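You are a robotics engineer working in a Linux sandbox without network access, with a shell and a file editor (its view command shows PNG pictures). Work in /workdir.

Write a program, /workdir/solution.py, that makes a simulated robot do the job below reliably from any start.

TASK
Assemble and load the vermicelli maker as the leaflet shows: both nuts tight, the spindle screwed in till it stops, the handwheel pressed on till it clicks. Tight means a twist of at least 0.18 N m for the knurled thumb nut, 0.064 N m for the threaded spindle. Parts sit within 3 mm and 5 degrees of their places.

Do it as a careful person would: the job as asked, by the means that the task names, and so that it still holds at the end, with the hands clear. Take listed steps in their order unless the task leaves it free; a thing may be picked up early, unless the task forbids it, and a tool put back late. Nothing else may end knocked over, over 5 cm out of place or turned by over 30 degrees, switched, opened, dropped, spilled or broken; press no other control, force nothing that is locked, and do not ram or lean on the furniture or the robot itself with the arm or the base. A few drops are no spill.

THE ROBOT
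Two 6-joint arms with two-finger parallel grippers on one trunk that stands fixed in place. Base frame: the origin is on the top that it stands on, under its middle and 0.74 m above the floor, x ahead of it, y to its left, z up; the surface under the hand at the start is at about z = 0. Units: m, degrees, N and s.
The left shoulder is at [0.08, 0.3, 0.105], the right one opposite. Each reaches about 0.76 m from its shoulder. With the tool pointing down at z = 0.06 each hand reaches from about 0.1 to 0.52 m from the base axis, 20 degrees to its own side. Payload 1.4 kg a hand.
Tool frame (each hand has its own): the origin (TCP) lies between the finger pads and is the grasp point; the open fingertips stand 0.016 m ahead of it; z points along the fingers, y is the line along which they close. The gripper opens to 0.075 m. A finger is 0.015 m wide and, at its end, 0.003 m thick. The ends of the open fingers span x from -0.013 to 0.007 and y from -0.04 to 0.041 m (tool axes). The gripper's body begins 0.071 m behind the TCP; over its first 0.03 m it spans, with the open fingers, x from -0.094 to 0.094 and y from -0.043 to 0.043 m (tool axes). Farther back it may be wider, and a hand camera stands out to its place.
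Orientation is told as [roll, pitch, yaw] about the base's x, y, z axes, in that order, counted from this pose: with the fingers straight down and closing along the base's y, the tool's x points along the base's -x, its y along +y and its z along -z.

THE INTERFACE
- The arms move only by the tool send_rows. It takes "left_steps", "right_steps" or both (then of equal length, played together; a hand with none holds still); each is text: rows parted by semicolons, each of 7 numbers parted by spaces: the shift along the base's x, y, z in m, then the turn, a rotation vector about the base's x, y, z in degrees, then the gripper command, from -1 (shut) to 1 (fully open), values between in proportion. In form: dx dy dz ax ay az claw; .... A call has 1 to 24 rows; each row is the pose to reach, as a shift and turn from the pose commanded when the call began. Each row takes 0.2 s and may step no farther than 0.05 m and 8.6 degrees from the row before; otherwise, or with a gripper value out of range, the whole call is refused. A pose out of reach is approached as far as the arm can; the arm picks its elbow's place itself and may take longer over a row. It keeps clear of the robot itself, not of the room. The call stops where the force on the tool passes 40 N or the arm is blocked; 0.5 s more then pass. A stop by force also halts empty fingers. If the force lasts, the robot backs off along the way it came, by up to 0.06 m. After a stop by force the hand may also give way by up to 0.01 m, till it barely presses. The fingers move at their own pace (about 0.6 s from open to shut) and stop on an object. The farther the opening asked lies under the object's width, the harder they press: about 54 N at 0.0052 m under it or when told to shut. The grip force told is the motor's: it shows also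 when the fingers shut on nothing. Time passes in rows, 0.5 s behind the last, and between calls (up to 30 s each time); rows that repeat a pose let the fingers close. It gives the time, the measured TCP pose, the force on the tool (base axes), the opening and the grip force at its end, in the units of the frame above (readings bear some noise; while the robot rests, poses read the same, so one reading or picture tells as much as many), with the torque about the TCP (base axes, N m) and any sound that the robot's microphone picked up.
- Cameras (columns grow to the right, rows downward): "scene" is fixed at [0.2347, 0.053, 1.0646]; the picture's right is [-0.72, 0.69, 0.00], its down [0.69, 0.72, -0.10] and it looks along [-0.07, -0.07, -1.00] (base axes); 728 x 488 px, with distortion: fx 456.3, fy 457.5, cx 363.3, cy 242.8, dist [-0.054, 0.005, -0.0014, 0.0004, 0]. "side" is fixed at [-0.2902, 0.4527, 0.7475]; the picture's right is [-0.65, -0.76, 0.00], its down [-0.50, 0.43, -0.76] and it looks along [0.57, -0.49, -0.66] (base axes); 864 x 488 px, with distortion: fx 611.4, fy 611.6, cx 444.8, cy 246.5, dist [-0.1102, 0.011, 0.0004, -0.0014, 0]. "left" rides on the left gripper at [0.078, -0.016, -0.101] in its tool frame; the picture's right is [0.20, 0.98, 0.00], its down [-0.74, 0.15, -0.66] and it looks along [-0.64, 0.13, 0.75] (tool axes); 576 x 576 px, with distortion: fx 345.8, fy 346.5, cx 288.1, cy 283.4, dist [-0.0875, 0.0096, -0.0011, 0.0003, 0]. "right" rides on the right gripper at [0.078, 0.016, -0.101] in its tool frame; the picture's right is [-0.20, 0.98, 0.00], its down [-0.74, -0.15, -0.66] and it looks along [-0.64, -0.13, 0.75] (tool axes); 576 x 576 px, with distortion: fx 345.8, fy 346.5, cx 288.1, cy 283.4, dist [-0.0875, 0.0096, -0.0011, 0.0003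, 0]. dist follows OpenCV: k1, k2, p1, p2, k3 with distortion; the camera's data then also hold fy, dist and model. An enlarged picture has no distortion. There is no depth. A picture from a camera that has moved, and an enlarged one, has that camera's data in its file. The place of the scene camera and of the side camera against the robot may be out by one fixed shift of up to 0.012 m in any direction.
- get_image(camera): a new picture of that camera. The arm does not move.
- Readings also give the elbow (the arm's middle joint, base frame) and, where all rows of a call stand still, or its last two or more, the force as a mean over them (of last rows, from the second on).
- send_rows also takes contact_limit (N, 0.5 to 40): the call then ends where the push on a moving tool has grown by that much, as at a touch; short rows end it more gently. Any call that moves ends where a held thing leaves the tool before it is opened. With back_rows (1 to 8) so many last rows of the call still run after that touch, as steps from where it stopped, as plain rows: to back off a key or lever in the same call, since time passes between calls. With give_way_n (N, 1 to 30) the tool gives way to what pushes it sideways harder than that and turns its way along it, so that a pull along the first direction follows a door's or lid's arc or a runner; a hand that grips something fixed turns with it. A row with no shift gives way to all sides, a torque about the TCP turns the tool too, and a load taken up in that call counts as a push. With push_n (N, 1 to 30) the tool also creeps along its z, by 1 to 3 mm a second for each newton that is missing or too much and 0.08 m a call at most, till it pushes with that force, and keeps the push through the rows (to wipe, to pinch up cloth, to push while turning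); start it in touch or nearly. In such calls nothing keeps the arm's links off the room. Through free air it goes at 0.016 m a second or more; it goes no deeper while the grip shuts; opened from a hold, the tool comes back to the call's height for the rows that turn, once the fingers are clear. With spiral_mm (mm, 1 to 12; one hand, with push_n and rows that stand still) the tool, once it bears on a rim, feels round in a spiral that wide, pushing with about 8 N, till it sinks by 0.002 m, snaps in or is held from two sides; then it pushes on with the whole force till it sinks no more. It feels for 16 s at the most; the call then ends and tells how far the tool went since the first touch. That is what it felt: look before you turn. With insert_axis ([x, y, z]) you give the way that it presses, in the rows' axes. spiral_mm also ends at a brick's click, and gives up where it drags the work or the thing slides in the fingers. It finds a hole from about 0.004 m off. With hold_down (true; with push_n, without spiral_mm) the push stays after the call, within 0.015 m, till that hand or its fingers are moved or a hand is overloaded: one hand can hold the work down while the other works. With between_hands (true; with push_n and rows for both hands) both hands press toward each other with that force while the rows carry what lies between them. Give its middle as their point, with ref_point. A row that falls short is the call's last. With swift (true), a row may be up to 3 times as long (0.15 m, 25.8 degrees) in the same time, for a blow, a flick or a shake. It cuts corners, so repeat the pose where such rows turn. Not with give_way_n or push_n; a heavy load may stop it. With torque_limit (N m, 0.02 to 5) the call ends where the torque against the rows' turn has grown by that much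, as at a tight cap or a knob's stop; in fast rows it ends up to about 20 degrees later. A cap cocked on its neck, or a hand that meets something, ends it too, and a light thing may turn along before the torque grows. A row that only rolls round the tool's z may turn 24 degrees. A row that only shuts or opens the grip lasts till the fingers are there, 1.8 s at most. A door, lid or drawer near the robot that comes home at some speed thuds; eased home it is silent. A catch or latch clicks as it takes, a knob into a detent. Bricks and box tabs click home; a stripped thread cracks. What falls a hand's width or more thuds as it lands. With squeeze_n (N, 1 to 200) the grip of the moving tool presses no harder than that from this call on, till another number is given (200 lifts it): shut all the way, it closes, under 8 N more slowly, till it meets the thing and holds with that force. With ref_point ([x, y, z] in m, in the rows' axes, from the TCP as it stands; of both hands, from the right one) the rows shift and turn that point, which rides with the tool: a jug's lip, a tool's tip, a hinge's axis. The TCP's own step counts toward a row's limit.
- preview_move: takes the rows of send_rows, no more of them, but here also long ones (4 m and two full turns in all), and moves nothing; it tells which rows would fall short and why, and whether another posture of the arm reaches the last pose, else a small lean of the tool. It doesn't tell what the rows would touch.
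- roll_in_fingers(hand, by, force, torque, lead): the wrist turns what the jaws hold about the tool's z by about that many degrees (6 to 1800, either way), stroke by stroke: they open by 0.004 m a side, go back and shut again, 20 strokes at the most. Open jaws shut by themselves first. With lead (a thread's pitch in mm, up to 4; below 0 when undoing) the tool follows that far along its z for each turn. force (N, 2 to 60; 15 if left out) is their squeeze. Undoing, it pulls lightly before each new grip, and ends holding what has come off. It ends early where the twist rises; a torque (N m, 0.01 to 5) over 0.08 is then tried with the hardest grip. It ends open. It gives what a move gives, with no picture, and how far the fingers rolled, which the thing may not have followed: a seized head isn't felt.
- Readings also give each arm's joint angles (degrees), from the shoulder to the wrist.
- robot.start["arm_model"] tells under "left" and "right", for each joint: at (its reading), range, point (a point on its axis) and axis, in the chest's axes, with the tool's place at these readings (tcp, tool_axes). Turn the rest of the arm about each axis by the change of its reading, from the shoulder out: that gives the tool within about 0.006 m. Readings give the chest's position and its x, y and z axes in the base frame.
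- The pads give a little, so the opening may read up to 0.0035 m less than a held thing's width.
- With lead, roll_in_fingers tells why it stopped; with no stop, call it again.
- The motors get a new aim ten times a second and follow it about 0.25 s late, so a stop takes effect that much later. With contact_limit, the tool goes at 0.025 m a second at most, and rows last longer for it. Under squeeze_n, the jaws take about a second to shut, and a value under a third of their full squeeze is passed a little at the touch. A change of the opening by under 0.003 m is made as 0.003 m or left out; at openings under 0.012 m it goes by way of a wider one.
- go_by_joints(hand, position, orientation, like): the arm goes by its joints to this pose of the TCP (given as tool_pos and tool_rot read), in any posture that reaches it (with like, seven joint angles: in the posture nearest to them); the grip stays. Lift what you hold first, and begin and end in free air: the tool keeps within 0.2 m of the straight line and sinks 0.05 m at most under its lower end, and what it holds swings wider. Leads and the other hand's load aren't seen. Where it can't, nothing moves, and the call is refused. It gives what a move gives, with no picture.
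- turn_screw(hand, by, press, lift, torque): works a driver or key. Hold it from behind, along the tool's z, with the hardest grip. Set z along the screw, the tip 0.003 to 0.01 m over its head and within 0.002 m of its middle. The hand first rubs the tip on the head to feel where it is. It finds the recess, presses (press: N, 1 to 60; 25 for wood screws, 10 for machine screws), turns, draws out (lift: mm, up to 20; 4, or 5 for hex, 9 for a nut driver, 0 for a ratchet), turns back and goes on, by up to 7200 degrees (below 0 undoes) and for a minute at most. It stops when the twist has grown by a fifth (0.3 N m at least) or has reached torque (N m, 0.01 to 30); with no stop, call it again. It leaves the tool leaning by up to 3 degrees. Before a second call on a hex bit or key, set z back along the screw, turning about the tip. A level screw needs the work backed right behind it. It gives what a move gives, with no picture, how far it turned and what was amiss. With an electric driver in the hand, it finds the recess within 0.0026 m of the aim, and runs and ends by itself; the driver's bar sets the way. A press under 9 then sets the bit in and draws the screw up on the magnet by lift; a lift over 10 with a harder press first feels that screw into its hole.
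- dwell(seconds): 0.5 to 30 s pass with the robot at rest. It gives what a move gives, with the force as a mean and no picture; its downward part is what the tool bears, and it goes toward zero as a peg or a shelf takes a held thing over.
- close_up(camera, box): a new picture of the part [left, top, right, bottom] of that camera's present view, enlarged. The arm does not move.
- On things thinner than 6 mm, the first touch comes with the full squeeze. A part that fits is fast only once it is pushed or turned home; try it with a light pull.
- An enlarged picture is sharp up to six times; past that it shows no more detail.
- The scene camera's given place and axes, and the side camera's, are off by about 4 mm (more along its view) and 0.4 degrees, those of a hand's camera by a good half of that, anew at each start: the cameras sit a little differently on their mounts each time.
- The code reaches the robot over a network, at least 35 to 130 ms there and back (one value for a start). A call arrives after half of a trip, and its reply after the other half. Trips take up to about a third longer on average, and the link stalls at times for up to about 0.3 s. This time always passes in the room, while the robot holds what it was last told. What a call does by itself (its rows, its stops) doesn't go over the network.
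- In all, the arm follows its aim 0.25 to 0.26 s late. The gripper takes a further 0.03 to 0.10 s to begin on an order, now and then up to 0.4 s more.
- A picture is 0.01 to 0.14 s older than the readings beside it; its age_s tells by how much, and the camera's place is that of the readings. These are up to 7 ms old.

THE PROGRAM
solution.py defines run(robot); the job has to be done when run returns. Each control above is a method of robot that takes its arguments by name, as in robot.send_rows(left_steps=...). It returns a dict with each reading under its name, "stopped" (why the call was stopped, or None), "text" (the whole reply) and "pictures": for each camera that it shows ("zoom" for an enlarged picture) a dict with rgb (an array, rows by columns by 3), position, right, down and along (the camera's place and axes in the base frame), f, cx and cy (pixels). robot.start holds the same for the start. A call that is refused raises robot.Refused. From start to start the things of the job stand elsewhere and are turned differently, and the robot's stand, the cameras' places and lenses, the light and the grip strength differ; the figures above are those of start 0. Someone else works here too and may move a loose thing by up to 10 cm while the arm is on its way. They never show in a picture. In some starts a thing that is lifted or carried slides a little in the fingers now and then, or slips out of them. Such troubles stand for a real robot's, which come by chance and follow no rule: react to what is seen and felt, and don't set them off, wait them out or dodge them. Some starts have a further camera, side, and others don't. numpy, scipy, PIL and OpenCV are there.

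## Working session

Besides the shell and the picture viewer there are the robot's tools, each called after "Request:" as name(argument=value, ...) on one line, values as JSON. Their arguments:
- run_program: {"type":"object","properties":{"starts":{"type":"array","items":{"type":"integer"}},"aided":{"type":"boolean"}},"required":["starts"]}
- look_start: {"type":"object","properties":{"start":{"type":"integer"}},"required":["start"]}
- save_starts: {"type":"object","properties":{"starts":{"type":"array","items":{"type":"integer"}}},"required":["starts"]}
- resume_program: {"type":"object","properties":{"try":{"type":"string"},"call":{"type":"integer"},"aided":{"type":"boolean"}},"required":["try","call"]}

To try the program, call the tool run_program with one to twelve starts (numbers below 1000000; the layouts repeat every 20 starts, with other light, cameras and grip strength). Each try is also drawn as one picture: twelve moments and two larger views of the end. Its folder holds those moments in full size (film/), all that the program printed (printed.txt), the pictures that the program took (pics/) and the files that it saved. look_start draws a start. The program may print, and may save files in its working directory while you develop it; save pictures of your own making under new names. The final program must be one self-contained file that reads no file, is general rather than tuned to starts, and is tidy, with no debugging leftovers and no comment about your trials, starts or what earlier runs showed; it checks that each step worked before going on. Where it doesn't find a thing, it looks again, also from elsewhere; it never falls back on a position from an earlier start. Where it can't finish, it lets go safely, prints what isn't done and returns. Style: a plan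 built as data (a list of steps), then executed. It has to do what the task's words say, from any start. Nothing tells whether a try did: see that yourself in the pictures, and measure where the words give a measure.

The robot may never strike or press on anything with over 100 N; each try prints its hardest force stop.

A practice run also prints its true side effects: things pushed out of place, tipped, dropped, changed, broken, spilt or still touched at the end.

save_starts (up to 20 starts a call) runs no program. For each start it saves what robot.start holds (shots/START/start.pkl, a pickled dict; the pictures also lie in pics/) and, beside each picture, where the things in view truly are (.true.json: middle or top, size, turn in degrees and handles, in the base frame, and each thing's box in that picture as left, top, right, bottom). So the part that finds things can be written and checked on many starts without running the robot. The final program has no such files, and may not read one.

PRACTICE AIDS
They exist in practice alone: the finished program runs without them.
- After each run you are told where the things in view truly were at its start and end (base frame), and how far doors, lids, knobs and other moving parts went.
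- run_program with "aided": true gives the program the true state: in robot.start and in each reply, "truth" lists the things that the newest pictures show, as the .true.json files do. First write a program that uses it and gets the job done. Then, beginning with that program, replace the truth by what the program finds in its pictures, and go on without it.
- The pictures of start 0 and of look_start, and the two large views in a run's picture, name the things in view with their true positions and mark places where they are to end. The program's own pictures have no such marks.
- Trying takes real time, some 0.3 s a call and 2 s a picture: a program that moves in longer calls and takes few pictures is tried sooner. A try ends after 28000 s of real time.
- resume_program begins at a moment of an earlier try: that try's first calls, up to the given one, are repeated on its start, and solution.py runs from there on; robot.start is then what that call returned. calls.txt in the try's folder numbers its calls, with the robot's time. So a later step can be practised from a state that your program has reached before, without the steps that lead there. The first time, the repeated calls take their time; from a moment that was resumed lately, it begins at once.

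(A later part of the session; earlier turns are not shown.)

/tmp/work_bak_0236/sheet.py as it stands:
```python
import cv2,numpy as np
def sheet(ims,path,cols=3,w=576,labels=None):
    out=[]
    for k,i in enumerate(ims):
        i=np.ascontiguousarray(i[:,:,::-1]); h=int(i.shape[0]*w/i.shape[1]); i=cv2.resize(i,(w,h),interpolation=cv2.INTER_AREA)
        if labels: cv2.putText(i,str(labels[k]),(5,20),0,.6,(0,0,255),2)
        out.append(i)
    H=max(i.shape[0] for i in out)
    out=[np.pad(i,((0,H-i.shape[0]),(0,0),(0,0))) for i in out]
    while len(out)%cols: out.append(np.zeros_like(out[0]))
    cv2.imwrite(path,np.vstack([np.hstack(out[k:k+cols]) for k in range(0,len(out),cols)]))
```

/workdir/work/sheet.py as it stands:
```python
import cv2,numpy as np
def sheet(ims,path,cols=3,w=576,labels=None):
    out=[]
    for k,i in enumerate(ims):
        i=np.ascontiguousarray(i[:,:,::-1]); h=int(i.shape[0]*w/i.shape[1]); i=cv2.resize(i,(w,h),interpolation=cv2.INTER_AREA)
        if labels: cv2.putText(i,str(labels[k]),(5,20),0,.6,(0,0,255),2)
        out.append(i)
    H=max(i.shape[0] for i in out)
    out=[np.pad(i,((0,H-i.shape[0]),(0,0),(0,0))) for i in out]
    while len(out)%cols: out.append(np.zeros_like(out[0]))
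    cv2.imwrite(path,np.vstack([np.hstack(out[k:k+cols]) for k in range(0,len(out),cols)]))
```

```bash
cd /workdir/runs/026_start81; awk '/STEP lay dough/{f=1} f' log.txt | grep -v "  hold\|  review" | cut -c1-190 | head -150
```

```text
[163 313s] STEP lay dough
[170 313s]   route right 0.02 3 20.0
[172 338s]   route left 0.02 3 20.0
[174 342s]   see dough 0.68 244 [-2.4  3.7 -3.8 -0.1 -1.  -0.2] z 17.1 tilt 89.4
[174 342s]   worth 18.4 16.2
[176 345s]   see dough 0.67 294 [-0.2  0.5 -0.2 -0.  -0.2  0.1] z 16.9 tilt 89.6
[182 368s]   gap 35.9 3.3 [-0.2 -0.9  1.9 -0.1 -0.3 -0.1]
[184 370s]   load dough 0.66 258 [ 0.6  0.4  0.5 -0.  -0.6 -0.4] gap 35.8
[184 370s]   route left 0.02 4 20.0
[190 394s]   load dough 0.23 236 [-3.8 -0.6  4.7 -0.3  0.3  1.2] gap 34.3
lay the dough: it was lost on the way
[190 394s] TROUBLE it was lost on the way
[191 394s]   load dough 0.23 237 [-3.9 -0.6  4.8 -0.4  0.3  1.3] gap 34.3
[205 414s]   stand 0.64 [ 0.1  1.3 -1.   0.3 -0.1  0.2]
[211 440s]   wide right 0.56 368 [-0.4  0.9  0.1  0.1 -0.2  0.1]
[212 440s]   near right 0.44 350 [-0.9  0.5 -0.3  0.   0.   0.5]
[213 440s]   wide left 0.62 372 [-3.8 -0.9  2.5  0.4  0.7 -0.2]
[214 440s]   near left 0.49 661 [-0.  -0.1 -0.3 -0.  -0.3  0.4]
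[214 440s]   part 0.24 [0.25, 0.24] 170 [-2.3 -1.1 -3.8 -0.  -0.  -0. ] at [ -2.3  -1.1 -71.8] tilt 0.0 7
[214 440s]   part 0.32 [0.25, 0.36] 264 [ 3.8  0.2 -1.   0.5 -3.2  0. ] at [  3.8   0.2 -69. ] tilt 3.2 16
[230 461s]   option dough 0.36 138 [337.5 554.   22.1] 88 -0.1
[231 461s]   option dough 0.27 65 [679.9  99.7  21. ] 90 0.4
[232 461s]   option dough 0.39 138 [393.6 579.3  21.5] 91 1.4
[236 475s]   option dough 0.2 137 [386.9 205.3  38.3] 4 -5.6
[237 475s]   option dough 0.12 217 [386.4 -12.4  21.2] 90 -2.6
[238 475s]   option dough 0.11 166 [342.8 -42.3  32.5] 91 8.6
[242 486s]   option dough 0.32 71 [483.7 410.2  23. ] 94 1.2
[243 486s]   option dough 0.24 193 [415.8  25.2  28.6] 89 7.1
[244 486s]   option dough 0.33 69 [393.8 251.1  40.3] 14 10.7
[248 497s]   option dough 0.25 185 [ 435.6 -129.1   22.3] 93 1.6
[249 497s]   option dough 0.17 169 [ 394.3 -137.    29.9] 3 1.3
[253 507s]   option dough 0.22 156 [495.  365.5  30. ] 3 1.9
[254 507s]   option dough 0.48 67 [32.6  2.5 29.3] 1 0.0
[255 507s]   option dough 0.3 168 [436.5 420.1  23. ] 94 2.5
[260 522s]   option dough 0.22 187 [448.7 154.8  37.7] 2 4.0
[261 522s]   option dough 0.2 148 [636.4 538.5  21.5] 91 -2.1
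[262 522s]   option dough 0.1 99 [583.2 180.   22.7] 86 -0.6
[267 533s]   option dough 0.18 329 [ 404.4 -478.8   21.7] 92 2.7
[280 565s]   option dough 0.43 186 [509.4 125.8  21.9] 88 -1.8
[281 565s]   option dough 0.44 101 [515.7  76.4  21.1] 90 -0.5
[282 565s]   option dough 0.0 5 [537.8   6.9  29. ] 0 0.0
[287 603s]   option dough 0.26 98 [633.7 256.4  29.9] 3 1.5
[288 603s]   option dough 0.19 65 [621.2 241.   22. ] 88 -0.3
[289 603s]   option dough 0.34 126 [661.2 297.4  21.5] 89 -0.2
[294 616s]   option dough 0.25 126 [ 632.6 -572.2   22. ] 90 -1.1
[295 616s]   option dough 0.25 164 [ 387.7 -181.5   30. ] 92 2.1
[300 634s]   option dough 0.26 115 [459.8 396.1  30.4] 4 0.6
[301 634s]   option dough 0.22 209 [413.7   6.5  21.6] 91 -0.1
[306 649s]   option dough 0.12 191 [496.6 504.7  29.6] 2 0.6
[311 658s]   option dough 0.17 248 [ 426.6 -471.8   22.2] 93 2.9
[312 658s]   option dough 0.07 138 [ 259.3 -635.9   21.2] 90 -1.0
lay the dough: no way to take it
[312 658s] TROUBLE no way to take it
[326 699s]   stand 0.64 [ 3.8  1.  -2.2 -0.4 -0.5 -0.2]
[341 699s]   option dough 0.37 139 [337.7 553.7  22.5] 93 3.4
[342 699s]   option dough 0.2 82 [684.9  96.8  30.1] 4 1.3
[343 699s]   option dough 0.39 138 [393.6 579.3  21.4] 89 0.5
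[347 717s]   option dough 0.26 85 [368.7 184.   29.3] 90 2.3
[348 717s]   option dough 0.1 163 [373.7 -17.1  21.6] 91 1.5
[349 717s]   option dough 0.04 158 [349.5 -42.6  29.5] 89 3.4
[353 727s]   option dough 0.27 88 [493.2 409.   23.1] 94 -0.1
[354 727s]   option dough 0.2 180 [422.   22.   25.8] 87 4.5
[355 727s]   option dough 0.34 69 [397.5 254.1  40.4] 15 10.4
[359 736s]   option dough 0.39 155 [ 424.6 -137.    25.4] 86 5.7
[360 736s]   option dough 0.21 182 [ 466.1 -129.7   21.4] 91 -1.6
[364 746s]   option dough 0.23 150 [493.6 361.5  29.8] 2 1.4
[365 746s]   option dough 0.51 59 [32.3  2.5 29.4] 1 0.5
[370 759s]   option dough 0.2 184 [447.6 155.3  37.4] 1 3.9
[371 759s]   option dough 0.11 97 [579.7 177.1  21.6] 91 0.8
[376 770s]   option dough 0.19 329 [ 404.1 -478.8   21.1] 90 0.4
[389 803s]   option dough 0.34 150 [509.9 127.3  21.5] 91 0.4
[390 803s]   option dough 0.41 116 [511.5  75.5  21.8] 92 2.1
[391 803s]   option dough 0.0 39 [537.5   7.3  29.1] 0 0.0
[396 830s]   option dough 0.2 100 [632.7 256.5  29.8] 2 -1.9
[397 830s]   option dough 0.22 66 [593.2 226.5  30.5] 5 1.9
[398 830s]   option dough 0.22 116 [646.2 271.   29.9] 2 -0.2
[403 844s]   option dough 0.24 126 [ 629.9 -575.5   21.8] 90 -0.3
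[408 858s]   option dough 0.21 114 [462.1 399.7  30.2] 2 -3.0
[409 858s]   option dough 0.2 222 [398.    8.   29.4] 1 0.5
[410 858s]   option dough 0.26 118 [361.9 -18.7  30.2] 4 2.1
[415 873s]   option dough 0.15 198 [492.8 501.5  30.2] 4 0.9
[420 882s]   option dough 0.19 285 [ 413.5 -468.9   21.4] 89 4.7
[421 882s]   option dough 0.08 133 [ 256.9 -629.    22.4] 87 -0.7
lay the dough: no way to take it
[421 882s] TROUBLE no way to take it
[435 919s]   stand 0.64 [-0. -0. -0. -0. -0. -0.]
[450 919s]   option dough 0.36 138 [337.6 554.   22.1] 92 2.3
[451 919s]   option dough 0.27 65 [680.   99.7  21. ] 90 0.4
[452 919s]   option dough 0.39 138 [393.6 579.3  21.4] 89 0.4
[456 939s]   option dough 0.19 149 [387.9 205.6  37.9] 2 -5.9
[457 939s]   option dough 0.13 123 [480.7 364.6  31.1] 6 0.3
[458 939s]   option dough 0.05 143 [354.1 -23.   22.5] 87 -1.5
[462 948s]   option dough 0.31 87 [493.4 408.7  23.5] 86 -1.2
[463 948s]   option dough 0.23 88 [402.5 250.8  40.3] 15 11.9
[464 948s]   option dough 0.2 189 [424.3  22.7  26.2] 85 2.3
[468 957s]   option dough 0.17 184 [ 395.5 -136.6   29.4] 1 0.3
[469 957s]   option dough 0.26 155 [ 439.8 -132.9   21.9] 92 3.4
[473 965s]   option dough 0.24 139 [495.  365.4  30.2] 3 1.7
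[474 965s]   option dough 0.48 72 [33.2  2.1 29.6] 2 0.3
[479 978s]   option dough 0.14 160 [622.1 531.1  21.6] 91 0.1
[480 978s]   option dough 0.11 112 [581.4 177.3  22.6] 87 -0.6
[481 978s]   option dough 0.21 194 [464.3 149.2  29.9] 92 4.3
[486 988s]   option dough 0.19 328 [ 403.7 -479.5   21.3] 91 2.2
[499 1017s]   option dough 0.58 163 [508.2 126.3  21.7] 88 1.6
[500 1017s]   option dough 0.44 93 [507.2  73.7  21.8] 92 6.9
[501 1017s]   option dough 0.0 33 [539.1   5.8  29. ] 0 0.0
[506 1042s]   option dough 0.22 112 [637.1 258.4  29.7] 2 -0.8
[507 1042s]   option dough 0.19 65 [596.2 229.6  29.8] 2 3.0
[508 1042s]   option dough 0.34 115 [661.6 299.5  21.6] 91 -0.4
[513 1056s]   option dough 0.24 126 [ 632.2 -571.6   22. ] 90 -0.9
[514 1056s]   option dough 0.2 131 [ 437.4 -213.5   29.4] 92 5.9
[519 1071s]   option dough 0.26 113 [461.2 398.4  30.3] 3 0.8
[520 1071s]   option dough 0.3 161 [414.6  24.5  21.8] 88 -4.3
[521 1071s]   option dough 0.17 105 [382.5 221.3  29.9] 92 1.5
[526 1086s]   option dough 0.14 191 [496.1 503.2  30.1] 3 1.1
[531 1095s]   option dough 0.17 235 [ 431.5 -475.    21.3] 91 2.6
[532 1095s]   option dough 0.07 133 [ 255.8 -627.5   22.2] 88 -0.5
lay the dough: no way to take it
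[532 1095s] TROUBLE no way to take it
[546 1131s]   stand 0.64 [ 0.  0.  0. -0.  0.  0.]
[561 1131s]   option dough 0.37 138 [337.8 553.8  22.4] 93 3.1
[562 1131s]   option dough 0.23 64 [677.  106.1  21.3] 89 0.0
[563 1131s]   option dough 0.39 138 [393.7 579.2  21.6] 91 1.5
[567 1150s]   option dough 0.2 143 [386.2 204.5  38.3] 4 -5.8
[568 1150s]   option dough 0.12 216 [387.1 -12.8  21.7] 89 -2.5
[569 1150s]   option dough 0.13 121 [479.2 363.8  31.2] 7 1.0
[573 1160s]   option dough 0.19 214 [421.5  22.8  26.4] 92 7.5
[574 1160s]   option dough 0.34 71 [483.1 410.7  23. ] 93 0.8
[575 1160s]   option dough 0.32 76 [397.  253.6  40.5] 15 9.7
[579 1170s]   option dough 0.26 173 [ 439.6 -130.6   21.6] 91 3.5
[580 1170s]   option dough 0.15 185 [ 394.1 -136.7   29.5] 2 0.2
[584 1179s]   option dough 0.23 147 [493.5 364.4  29.9] 2 1.1
[585 1179s]   option dough 0.45 64 [32.3  2.6 29.1] 0 -0.3
[590 1192s]   option dough 0.1 90 [580.6 173.3  22. ] 88 -0.8
[591 1192s]   option dough 0.22 206 [457.6 150.7  37.8] 3 2.8
[592 1192s]   option dough 0.15 157 [624.1 532.3  21.8] 88 -0.0
[597 1204s]   option dough 0.2 331 [ 407.1 -493.9   21. ] 90 -4.2
[610 1233s]   option dough 0.39 200 [510.  128.1  21.8] 88 -4.4
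[611 1233s]   option dough 0.45 98 [515.8  76.7  21.1] 90 -0.2
[612 1233s]   option dough 0.0 8 [536.7   8.   29. ] 0 0.0
[617 1260s]   option dough 0.22 83 [635.4 256.6  29.8] 2 1.1
[618 1260s]   option dough 0.16 105 [625.6 238.2  30.2] 3 -1.1
[623 1272s]   option dough 0.25 126 [ 629.1 -575.3   22.1] 90 -1.1
[628 1288s]   option dough 0.27 83 [469.8 414.9  23.4] 86 -1.6
[629 1288s]   option dough 0.2 219 [408.4   6.3  21.6] 91 0.9
[634 1300s]   option dough 0.15 135 [514.6 518.1  21.5] 91 -1.2
[639 1309s]   option dough 0.18 144 [ 430.7 -462.5   21.1] 90 1.1
[640 1309s]   option dough 0.08 133 [ 256.3 -629.1   22.5] 87 -0.7
lay the dough: it can't be found
[640 1309s] TROUBLE it can't be found
```

```bash
cd /workdir/work; ls ../runs/026_start81/fits | grep -E "^01(7|8|9)|^02(0|1)" | grep jpg; python3 - <<'E'
from dev import *
fs=sorted(f for f in glob.glob('/workdir/runs/026_start81/fits/*.jpg') if 174<=int(f.split('/')[-1][:4])<=214)
sheet([cv2.imread(f)[:,:,::-1] for f in fs],'a.png',4,420,[f.split('/')[-1][:-4] for f in fs])
E
```

```text
0174_075_seedough_0.jpg
0176_076_seedough_0.jpg
0184_077_loaddough_0.jpg
0190_078_loaddough_0.jpg
0191_079_loaddough_0.jpg
0211_080_wideright_0.jpg
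0212_081_nearright_0.jpg
0213_082_wideleft_0.jpg
0214_083_nearleft_0.jpg
0214_084_partdough_0.jpg
0214_084_partdough_1.jpg
0214_085_partdough_0.jpg
0214_085_partdough_1.jpg
```

View /workdir/work/a.png

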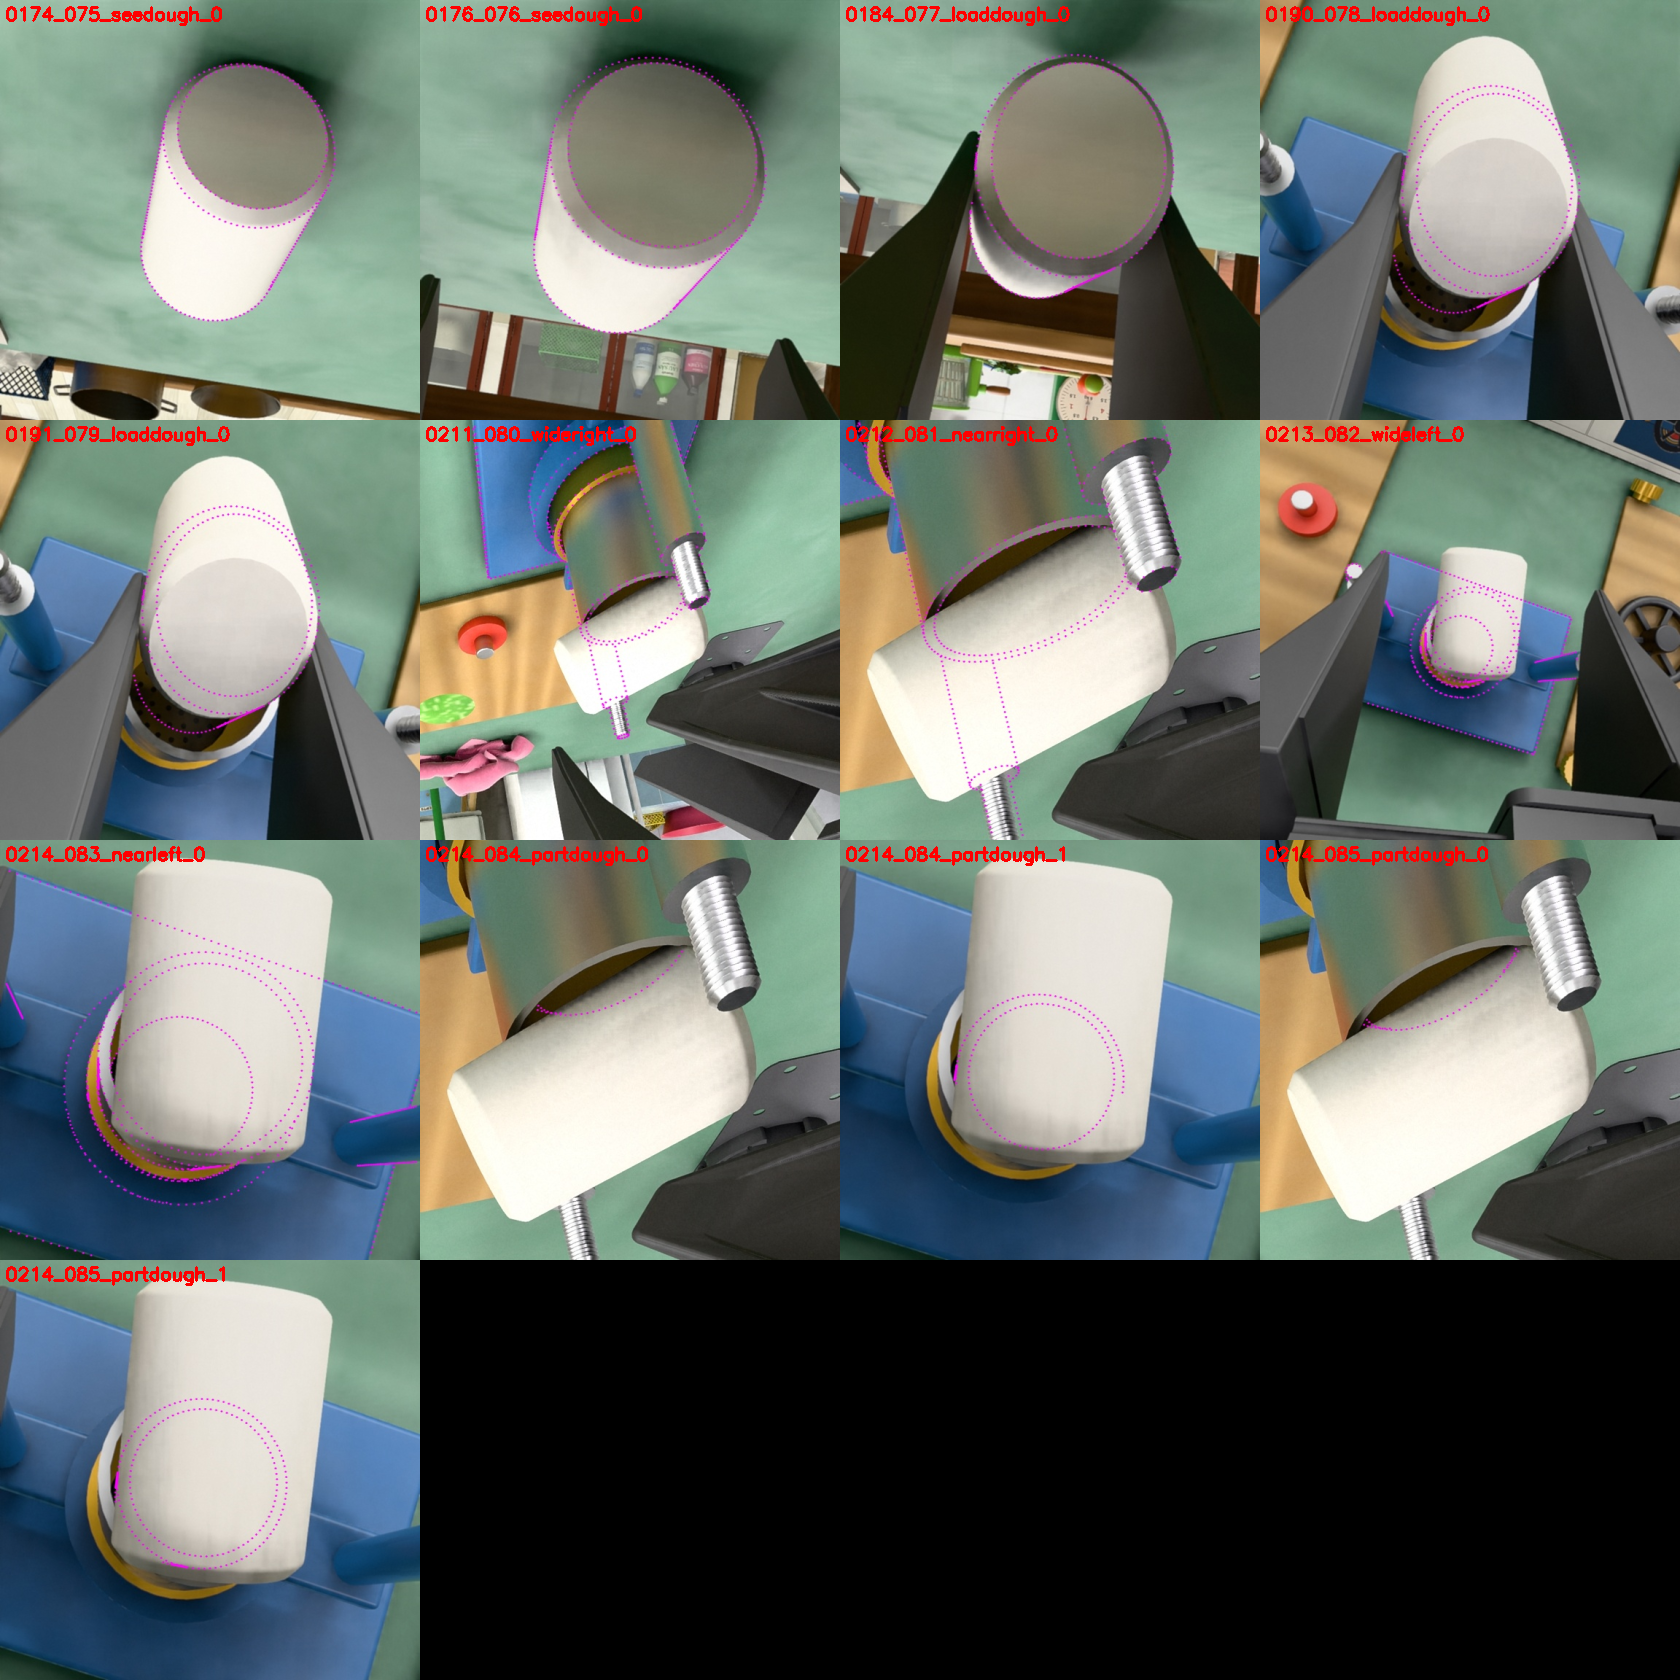

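```bash
cd /workdir/runs; echo 80; grep -v "  review\|  option\|found " 026_start80/log.txt | awk '/STEP lay die/{f=1} /STEP lay barrel/{f=0} f' | cut -c1-170 | head -50; echo; echo 88; grep -v "  review\|  option\|found \|  hold" 026_start88/log.txt | awk '/STEP lay die/{f=1} /STEP lay barrel/{f=0} f' | cut -c1-260 | head -40
```

```text
80
[54 100s] STEP lay die
[63 100s]   hold left 0.0155 0 14.7 9.4
[63 100s]   hold left 0.0155 0 16.5 6.7
[63 100s]   hold left 0.0155 5 14.9 9.2
[63 100s]   hold left 0.0155 5 16.6 9.7
[63 100s]   hold left 0.0155 10 15.1 8.9
[63 100s]   hold left 0.0155 10 15.5 9.8
[67 114s]   see die 0.93 263 [-2.9 -1.8  3.1  0.1 -0.4  0. ] z 10.1 tilt 14.7
[67 114s]   worth 16.6 16.8
[69 116s]   see die 0.57 192 [-14.6   7.7  21.   -0.4  99.6   0.2] z 31.2 tilt 84.9
lay the die: the left hand can't reach that far
[69 116s] TROUBLE the left hand can't reach that far
[84 132s]   stand 0.8 [-0.  -0.1 -0.2  0.   0.  -0. ]
[92 132s]   turning left 0.009 50 17.4 5 [239.2  99.9  10.5]
[95 157s]   see die 0.19 244 [-3.5  0.4  1.1  0.   8.3 -0.8] z 32.3 tilt 93.2
lay the die: it is not where it was
[95 157s] TROUBLE it is not where it was
[108 167s]   stand 0.81 [-0.  -0.  -0.2  0.   0.   0. ]
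[126 167s]   hold left 0.0155 0 16.6 9.4
[126 167s]   hold left 0.0155 0 16.3 6.7
[126 167s]   hold left 0.0155 5 16.2 9.3
[126 167s]   hold left 0.0155 5 15.5 9.7
[126 167s]   hold left 0.0155 10 15.6 8.8
[126 167s]   hold left 0.0155 10 14.8 9.8
[129 186s]   see die 0.92 267 [-3.5  0.9  2.   0.2 -0.7 -0. ] z 2.5 tilt 0.3
[129 186s]   worth 15.5 17.5
[131 189s]   see die 0.88 254 [-0.5 -0.6 -0.  -0.  -0.   0. ] z 2.5 tilt 0.3
[135 202s]   gap 3.2 54.1 [-0.2  1.7 -0.1  0.4 -0.1  0.1]
[137 204s]   load die 0.91 200 [-1.4  0.9 -0.2  0.6 -0.2 -0. ] gap 3.2
[137 204s]   route left 0.02 3 20.0
[140 216s]   route right 0.02 3 20.0
[142 221s]   load die 0.89 200 [ 0.  -0.  -0.   0.1  0.1 -0. ] gap 3.2
[143 221s]   wide right 0.6 385 [ 2.5 -0.2 -2.1  0.1 -0.1  0.9]
[144 221s]   near right 0.66 216 [-1.6 -0.6  1.5 -0.1 -0.  -0. ]
[145 221s]   wide left 0.8 255 [-3.5  2.6  0.7  0.1  0.6 -0.2]
[146 221s]   near left 0.84 233 [ 0.4  0.   0.2 -0.  -0.1  0. ]
[146 221s]   part 0.83 [0.81, 0.86] 431 [-0.2  0.2  0.4 -0.1  0.4  0. ] at [3.4 0.1 6. ] tilt 1.4 1
[146 221s]   part 0.83 [0.81, 0.86] 431 [-0.2  0.2  0.4 -0.1  0.4  0. ] at [3.4 0.1 6. ] tilt 1.4 7
[150 237s]   near right 0.72 215 [-0.4 -0.1  0.7 -0.1  0.  -0. ]
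[151 237s]   near left 0.84 225 [ 0.5 -0.  -0.2  0.  -0.1  0.1]
[151 237s]   part 0.85 [0.82, 0.88] 429 [ 0.   0.   0.   0.1 -0.2  0. ] at [ 0.6 -0.4  7.1] tilt 0.2 1
[155 251s]   near right 0.69 191 [-0.2 -0.1 -0.1 -0.   0.  -0. ]
[156 251s]   near left 0.86 218 [ 0.5  0.3  0.1 -0.  -0.1  0.1]
[156 251s]   part 0.85 [0.82, 0.89] 430 [-0.   0.1 -0.   0.1 -0.  -0. ] at [-0.8 -0.6  4. ] tilt 0.1 1
[157 255s]   lowered [-0.5  0.8 -2.2  0.3  0.   0.1] [-1.1, 2.0, -1.7]
[158 255s]   near right 0.65 146 [-0.2 -0.4  0.2 -0.   0.  -0. ]
[159 255s]   near left 0.86 203 [-0.3  0.  -0.5  0.1 -0.  -0. ]
[159 255s]   part 0.86 [0.82, 0.9] 421 [-0.  -0.1 -0.1 -0.1  0.1  0. ] at [-0.1  0.8 -5.9] tilt 0.1 1
[163 261s]   near right 0.77 134 [ 0.1 -0.2  0.  -0.1  0.  -0. ]
[164 261s]   near left 0.84 252 [-0.7 -0.4  0.1 -0.  -0.1 -0.1]

88
[66 111s] STEP lay die
[77 122s]   see die 0.82 257 [-2.8  0.9 -1.5 -0.1  0.2 -0. ] z 4.8 tilt 12.7
[77 122s]   worth 15.1 14.5
[79 124s]   see die 0.83 249 [ 1.3  0.5  0.4  0.1 -0.2  0.1] z 5.2 tilt 12.6
[84 141s]   gap 3.7 53.6 [-0.1  0.3 -0.1 -0.1  0.2  0.1]
[86 143s]   load die 0.8 194 [-1.5  1.3 -0.3  0.3  0.7 -0. ] gap 3.7
[89 160s]   robot: right hand out of reach, approached as far as the arm can: row 18 (row 18: the arm would meet the other arm; short by 0.013 m and 2.0 degrees)
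lay the die: the right arm was stopped: out of reach
[89 160s] TROUBLE the right arm was stopped: out of reach
[90 160s]   load die 0.83 194 [ 0.   0.  -0.  -0.1  0.1  0. ] gap 3.7
[91 161s]   robot: left hand out of reach, approached as far as the arm can: row 1 (row 1: the arm would meet the other arm; short by 0.005 m and 1.0 degrees)
lay the die: the left arm was stopped: out of reach
[91 161s] TROUBLE the left arm was stopped: out of reach
[92 161s]   load die 0.83 194 [ 0. -0.  0.  0.  0. -0.] gap 3.7
[93 163s]   robot: left hand out of reach, approached as far as the arm can: row 2 (row 2: the arm would meet the other arm; short by 0.005 m and 0.0 degrees)
lay the die: the left arm was stopped: out of reach
[93 163s] TROUBLE the left arm was stopped: out of reach
[94 163s]   load die 0.83 194 [-0.  0.  0. -0.  0.  0.] gap 3.7
[95 165s]   robot: left hand out of reach, approached as far as the arm can: row 2 (row 2: the arm would meet the other arm; short by 0.006 m and 2.0 degrees)
lay the die: the left arm was stopped: out of reach
[95 165s] TROUBLE the left arm was stopped: out of reach
[96 165s]   load die 0.82 194 [ 0.  0. -0. -0.  0.  0.] gap 3.7
[98 169s]   route left 0.02 3 20.0
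[112 185s]   stand 0.8 [-0.   0.   0.2 -0.   0.  -0. ]
[112 185s]   route left 0.02 3 20.0
[117 209s]   load die 0.85 193 [ 0.1 -0.   0.   0.   0.2 -0. ] gap 3.7
[118 209s]   wide right 0.69 391 [-0.8  1.   0.3 -0.1 -0.1  0.1]
[119 209s]   near right 0.78 369 [-0.5 -0.   0.2  0.   0.1 -0. ]
[120 209s]   wide left 0.69 303 [-1.3 -0.  -0.6 -0.2 -0.4 -0.2]
[121 209s]   near left 0.73 204 [-0.9  0.2  0.2 -0.   0.1  0.2]
[121 209s]   part 0.87 [0.91, 0.83] 409 [-0.2  0.2  0.5 -0.  -0.1 -0. ] at [ 3.3  0.8 19.1] tilt 0.5 1
[121 209s]   part 0.87 [0.91, 0.83] 409 [-0.2  0.2  0.5 -0.  -0.1 -0. ] at [ 3.3  0.8 19.1] tilt 0.5 7
[125 225s]   near right 0.65 271 [-0.9  0.1 -0.3  0.1  0.2  0.3]
[126 225s]   near left 0.72 172 [ 0.6  0.6 -0.5 -0.   0.1  0.3]
[126 225s]   part 0.76 [0.72, 0.81] 418 [-0.   0.  -0.   0.1 -0.1  0. ] at [-1.1  0.5  7.7] tilt 0.2 1
[128 229s]   near right 0.78 227 [ 0.2  0.3  0.3 -0.  -0.1 -0.3]
[129 229s]   near left 0.7 181 [-0.2 -0.1  0.2  0.   0.1 -0.1]
[129 229s]   part 0.82 [0.82, 0.83] 416 [ 0.1 -0.  -0.1  0.1  0.2  0. ] at [-0.1 -0.3  4.4] tilt 0.3 1
[130 234s]   lowered [ 0.4  0.2 -0.8  0.2 -0.1 -0.1] [1.2, -1.9, -0.3]
[131 234s]   near right 0.82 183 [-0.1 -0.   0.2  0.  -0.1  0. ]
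```

```bash
cd /workdir/runs; echo 86; grep -v "  review\|found \|  hold\|  wide\|  near" 026_start86/log.txt | awk '/STEP lay dough/{f=1} /STEP lay piston/{f=0} /STEP lay left nut/{f=1} /STEP screw left/{f=0} f' | cut -c1-170 | head -100
```

```text
86
[165 319s] STEP lay dough
[170 319s]   route right 0.02 3 20.0
[172 331s]   route left 0.02 4 20.0
[174 336s]   see dough 0.73 247 [ 0.2  6.3 -1.   1.2  0.5  0. ] z 7.1 tilt 0.9
[174 336s]   worth 18.2 18.2
[176 339s]   see dough 0.72 288 [-0.4 -0.4  0.3 -0.  -0.1 -0. ] z 7.4 tilt 0.9
[182 362s]   gap 37.4 2.5 [ 0.8 -1.5  0.9 -0.1 -0.2 -0.1]
[184 364s]   load dough 0.3 252 [ 3.2 -0.1  0.4  0.6  0.4  0.6] gap 33.7
lay the dough: it did not come along
[184 364s] TROUBLE it did not come along
[185 364s]   load dough 0.3 252 [ 3.3 -0.1  0.5  0.6  0.5  0.6] gap 33.7
[200 375s]   stand 0.78 [ 0.8  0.1 -1.   0.2 -0.3  0.1]
[216 375s]   option dough 0.66 132 [306.3 261.3  37.1] 0 5.3
[217 375s]   option dough 0.27 137 [635.7 107.7  29.9] 3 1.4
[218 375s]   option dough 0.21 84 [ 359.9 -645.7   21.2] 90 0.3
[221 397s]   see dough 0.73 250 [-0.3  4.6 -1.1  1.   0.5  0. ] z 7.1 tilt 0.8
[221 397s]   worth 18.2 18.2
[223 400s]   see dough 0.73 287 [ 0.1  1.4  0.4  0.1 -0.1 -0. ] z 7.5 tilt 0.9
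[227 414s]   gap 34.7 5.0 [-0.7 -0.9  0.  -0.1  0.1 -0.1]
[229 417s]   load dough 0.69 248 [-0.9  0.3 -0.   0.3 -0.4  1. ] gap 34.7
[231 426s]   route right 0.02 3 20.0
[233 430s]   load dough 0.75 243 [ 0.3 -0.  -0.2  0.2  0.4  0.5] gap 34.7
[237 430s]   part 0.75 [0.73, 0.76] 329 [-0.2  0.4  0.4 -0.   0.  -0.6] at [ 0.7  1.5 16.7] tilt 0.9 1
[237 430s]   part 0.75 [0.73, 0.76] 329 [-0.2  0.4  0.4 -0.   0.  -0.6] at [ 0.7  1.5 16.7] tilt 0.9 7
[241 442s]   part 0.69 [0.63, 0.74] 410 [-0.  -0.  -0.1  0.   0.  -1. ] at [-1.6 -0.2  3.9] tilt 0.3 1
[246 456s]   part 0.69 [0.65, 0.74] 396 [ 0.  -0.  -0.1 -0.  -0.  -1.1] at [ 1.3 -0.2  5.3] tilt 0.3 1
[248 465s]   lowered [-1.1  0.5 -2.2  0.4  0.2 -0. ] [-0.1, 0.8, -0.7]
[250 465s]   part 0.68 [0.65, 0.71] 370 [ 0.   0.1  0.2  0.   0.  -0.4] at [-0.4  0.7 -5.8] tilt 0.5 1
[251 472s]   lowered [-1.3 -0.5 -0.4  0.  -0.1 -0.3] [0.2, 0.8, -2.8]
[253 472s]   part 0.65 [0.63, 0.68] 220 [ 0.  -0.  -0.2 -0.   0.   0.7] at [ -1.3  -0.2 -35.4] tilt 0.1 1
[258 478s]   part 0.86 [0.98, 0.78] 97 [-0.6 -0.6 -0.1  0.   0.   0. ] at [ -0.6  -0.6 -68.1] tilt 0.0 7
[494 1001s] STEP lay left nut
[496 1010s]   route right 0.02 3 20.0
[499 1017s]   see nut 0.84 176 [-6.6 -1.7 -2.5  0.7  1.7  0.2] z 4.4 tilt 8.9
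[499 1017s]   worth 10.7 8.6
[501 1020s]   see nut 0.61 202 [ 2.5 -0.3 -0.3 -0.1  0.1  0. ] z 4.1 tilt 8.8
[506 1037s]   gap 25.2 51.1 [-1.9  0.9  1.8  0.1  0.5 -0.1]
[508 1040s]   load nut 0.8 152 [-0.5  0.6  1.8 -2.4  3.5  0.8] gap 25.2
[508 1040s]   route right 0.02 4 20.0
[512 1056s]   route left 0.02 3 20.0
[514 1060s]   load nut 0.83 154 [ 0.  -0.  -0.   0.1 -0.  -0. ] gap 25.2
[518 1060s]   part 0.79 [0.71, 0.86] 234 [ 0.7  1.  -1.   0.1  0.   0. ] at [-1.9  0.2 19.2] tilt 0.6 1
[518 1060s]   part 0.79 [0.71, 0.86] 234 [ 0.7  1.  -1.   0.1  0.   0. ] at [-1.9  0.2 19.2] tilt 0.6 7
[523 1077s]   part 0.8 [0.74, 0.87] 224 [-0.3 -0.3  0.1 -0.  -0.   0. ] at [ 0.2 -1.5  5. ] tilt 0.2 1
[527 1087s]   part 0.8 [0.73, 0.87] 221 [ 0.1  0.  -0.1 -0.1 -0.1 -0. ] at [-0.6  0.3  4.6] tilt 0.1 1
[528 1091s]   lowered [-0.2 -0.3  3.7  0.5 -0.4  0.1] [-1.1, -1.8, 0.7]
[530 1102s]   felt [-0.1 -0.6  0.9  0.3  0.1 -0. ] [-2.1, -0.6, -0.1]
[532 1102s]   part 0.79 [0.7, 0.87] 215 [ 0.   0.  -0.   0.  -0.1 -0. ] at [ 0.  -0.3  0.3] tilt 0.3 1
[535 1107s]   part 0.81 [0.74, 0.88] 220 [ 0.   0.  -0.  -0.1 -0.1 -0. ] at [-0.6 -1.4  4.7] tilt 0.2 1
[538 1112s]   part 0.81 [0.73, 0.88] 220 [ 0. -0. -0. -0. -0.  0.] at [ 0.5 -1.3  5.2] tilt 0.1 1
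[543 1127s]   part 0.8 [0.73, 0.87] 222 [ 0.   0.  -0.  -0.1 -0.1  0. ] at [-0.5  0.2  5.1] tilt 0.2 1
[544 1131s]   lowered [-0.7 -0.7  4.   0.5 -0.3 -0.1] [0.4, 1.1, 5.3]
[546 1142s]   felt [-0.7 -0.6  0.9  0.3 -0.1  0.1] [-0.9, -2.2, 0.2]
[548 1142s]   part 0.78 [0.68, 0.88] 217 [ 0.  0.  0. -0. -0. -0.] at [-0.2 -0.5  0.2] tilt 0.2 1
[551 1147s]   part 0.8 [0.72, 0.87] 221 [-0.   0.  -0.1 -0.  -0.1 -0. ] at [-0.5 -1.1  4.4] tilt 0.3 1
[554 1153s]   part 0.8 [0.73, 0.87] 222 [-0. -0.  0.  0. -0. -0.] at [-1.4  0.7  5.2] tilt 0.1 1
[559 1167s]   part 0.8 [0.74, 0.86] 221 [ 0.  -0.  -0.  -0.  -0.1  0. ] at [-0.2  0.2  4.8] tilt 0.1 1
[560 1171s]   lowered [-0.4  0.3  4.1  0.4 -0.2  0.2] [-0.5, -0.6, 2.4]
[562 1182s]   felt [ 1.  -0.4  1.1  0.1 -0.3 -0.4] [-0.1, 1.7, 1.5]
[564 1182s]   part 0.78 [0.68, 0.87] 214 [ 0.   0.  -0.  -0.1  0.  -0. ] at [ 1.8 -0.5  0.3] tilt 0.2 1
[567 1187s]   part 0.79 [0.71, 0.87] 221 [-0.  -0.   0.   0.  -0.1  0. ] at [ 1.7 -0.9  3.6] tilt 0.2 1
[570 1193s]   part 0.78 [0.7, 0.85] 225 [ 0.   0.  -0.  -0.1  0.1 -0. ] at [0.5 0.3 4.8] tilt 0.2 1
[571 1197s]   lowered [-0.  -0.5  4.1  0.6 -0.6 -0.1] [-1.2, -1.1, -0.4]
[573 1208s]   felt [ 0.5 -0.4  0.9  0.1 -0.2 -0. ] [-0.5, -0.9, -0.5]
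[575 1208s]   part 0.77 [0.67, 0.88] 216 [ 0.1  0.  -0.   0.1 -0.1 -0. ] at [ 0.7 -0.5  0.3] tilt 0.3 1
[578 1213s]   part 0.78 [0.7, 0.86] 224 [-0.   0.  -0.1 -0.1 -0.1 -0. ] at [ 0.  -1.7  3.8] tilt 0.2 1
[581 1219s]   part 0.81 [0.73, 0.88] 222 [ 0.1  0.1 -0.   0.2 -0.  -0. ] at [-0.6  0.5  4.7] tilt 0.3 1
lay the left nut: it does not go in
[581 1219s] TROUBLE it does not go in
[582 1219s]   load nut 0.83 151 [ 0.8  0.1 -1.6  0.   0.2 -0. ] gap 25.2
[596 1235s]   stand 0.73 [-1.2 -1.6  1.6 -0.2 -0.1  0.4]
[601 1255s]   load nut 0.85 151 [ 0.  -0.  -0.   0.2  0.  -0.1] gap 25.2
[605 1255s]   part 0.8 [0.73, 0.87] 240 [ 0.7  1.1 -1.   0.1  0.1  0. ] at [ 1.3 -1.  20.1] tilt 1.2 1
[605 1255s]   part 0.8 [0.73, 0.87] 240 [ 0.7  1.1 -1.   0.1  0.1  0. ] at [ 1.3 -1.  20.1] tilt 1.2 7
[609 1267s]   part 0.81 [0.75, 0.87] 229 [-0.2 -0.2  0.1  0.  -0.1  0. ] at [-0.6  0.5  5.6] tilt 0.3 1
[610 1272s]   lowered [-1.5  0.8 -0.4 -0.2  0.2  0.1] [0.0, -0.5, -0.5]
[612 1272s]   part 0.82 [0.75, 0.9] 221 [ 0.1  0.1 -0.1  0.1 -0.5  0. ] at [-1.8  0.6 -4.2] tilt 0.3 1
[617 1279s]   part 0.83 [0.79, 0.86] 373 [-1.8  0.6  0.  -0.  -0.   0. ] at [-1.8  0.6 -4.3] tilt 0.0 7
```

```bash
cd /workdir/work; python3 - <<'E'
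from dev import *
def pick(run,lo,hi,pat=''): return sorted(f for f in glob.glob(f'/workdir/runs/{run}/fits/*{pat}*.jpg') if lo<=int(f.split('/')[-1][:4])<=hi)
fs=pick('026_start80',67,69)+pick('026_start80',95,95)+pick('026_start86',184,184)+pick('026_start86',527,527,'part')+pick('026_start86',532,532,'part')+pick('026_start86',609,612,'part')
sheet([cv2.imread(f)[:,:,::-1] for f in fs],'a.png',4,420,[f.split('/')[3][-2:]+' '+f.split('/')[-1][:-4] for f in fs])
E
```

```text
(no output)
```

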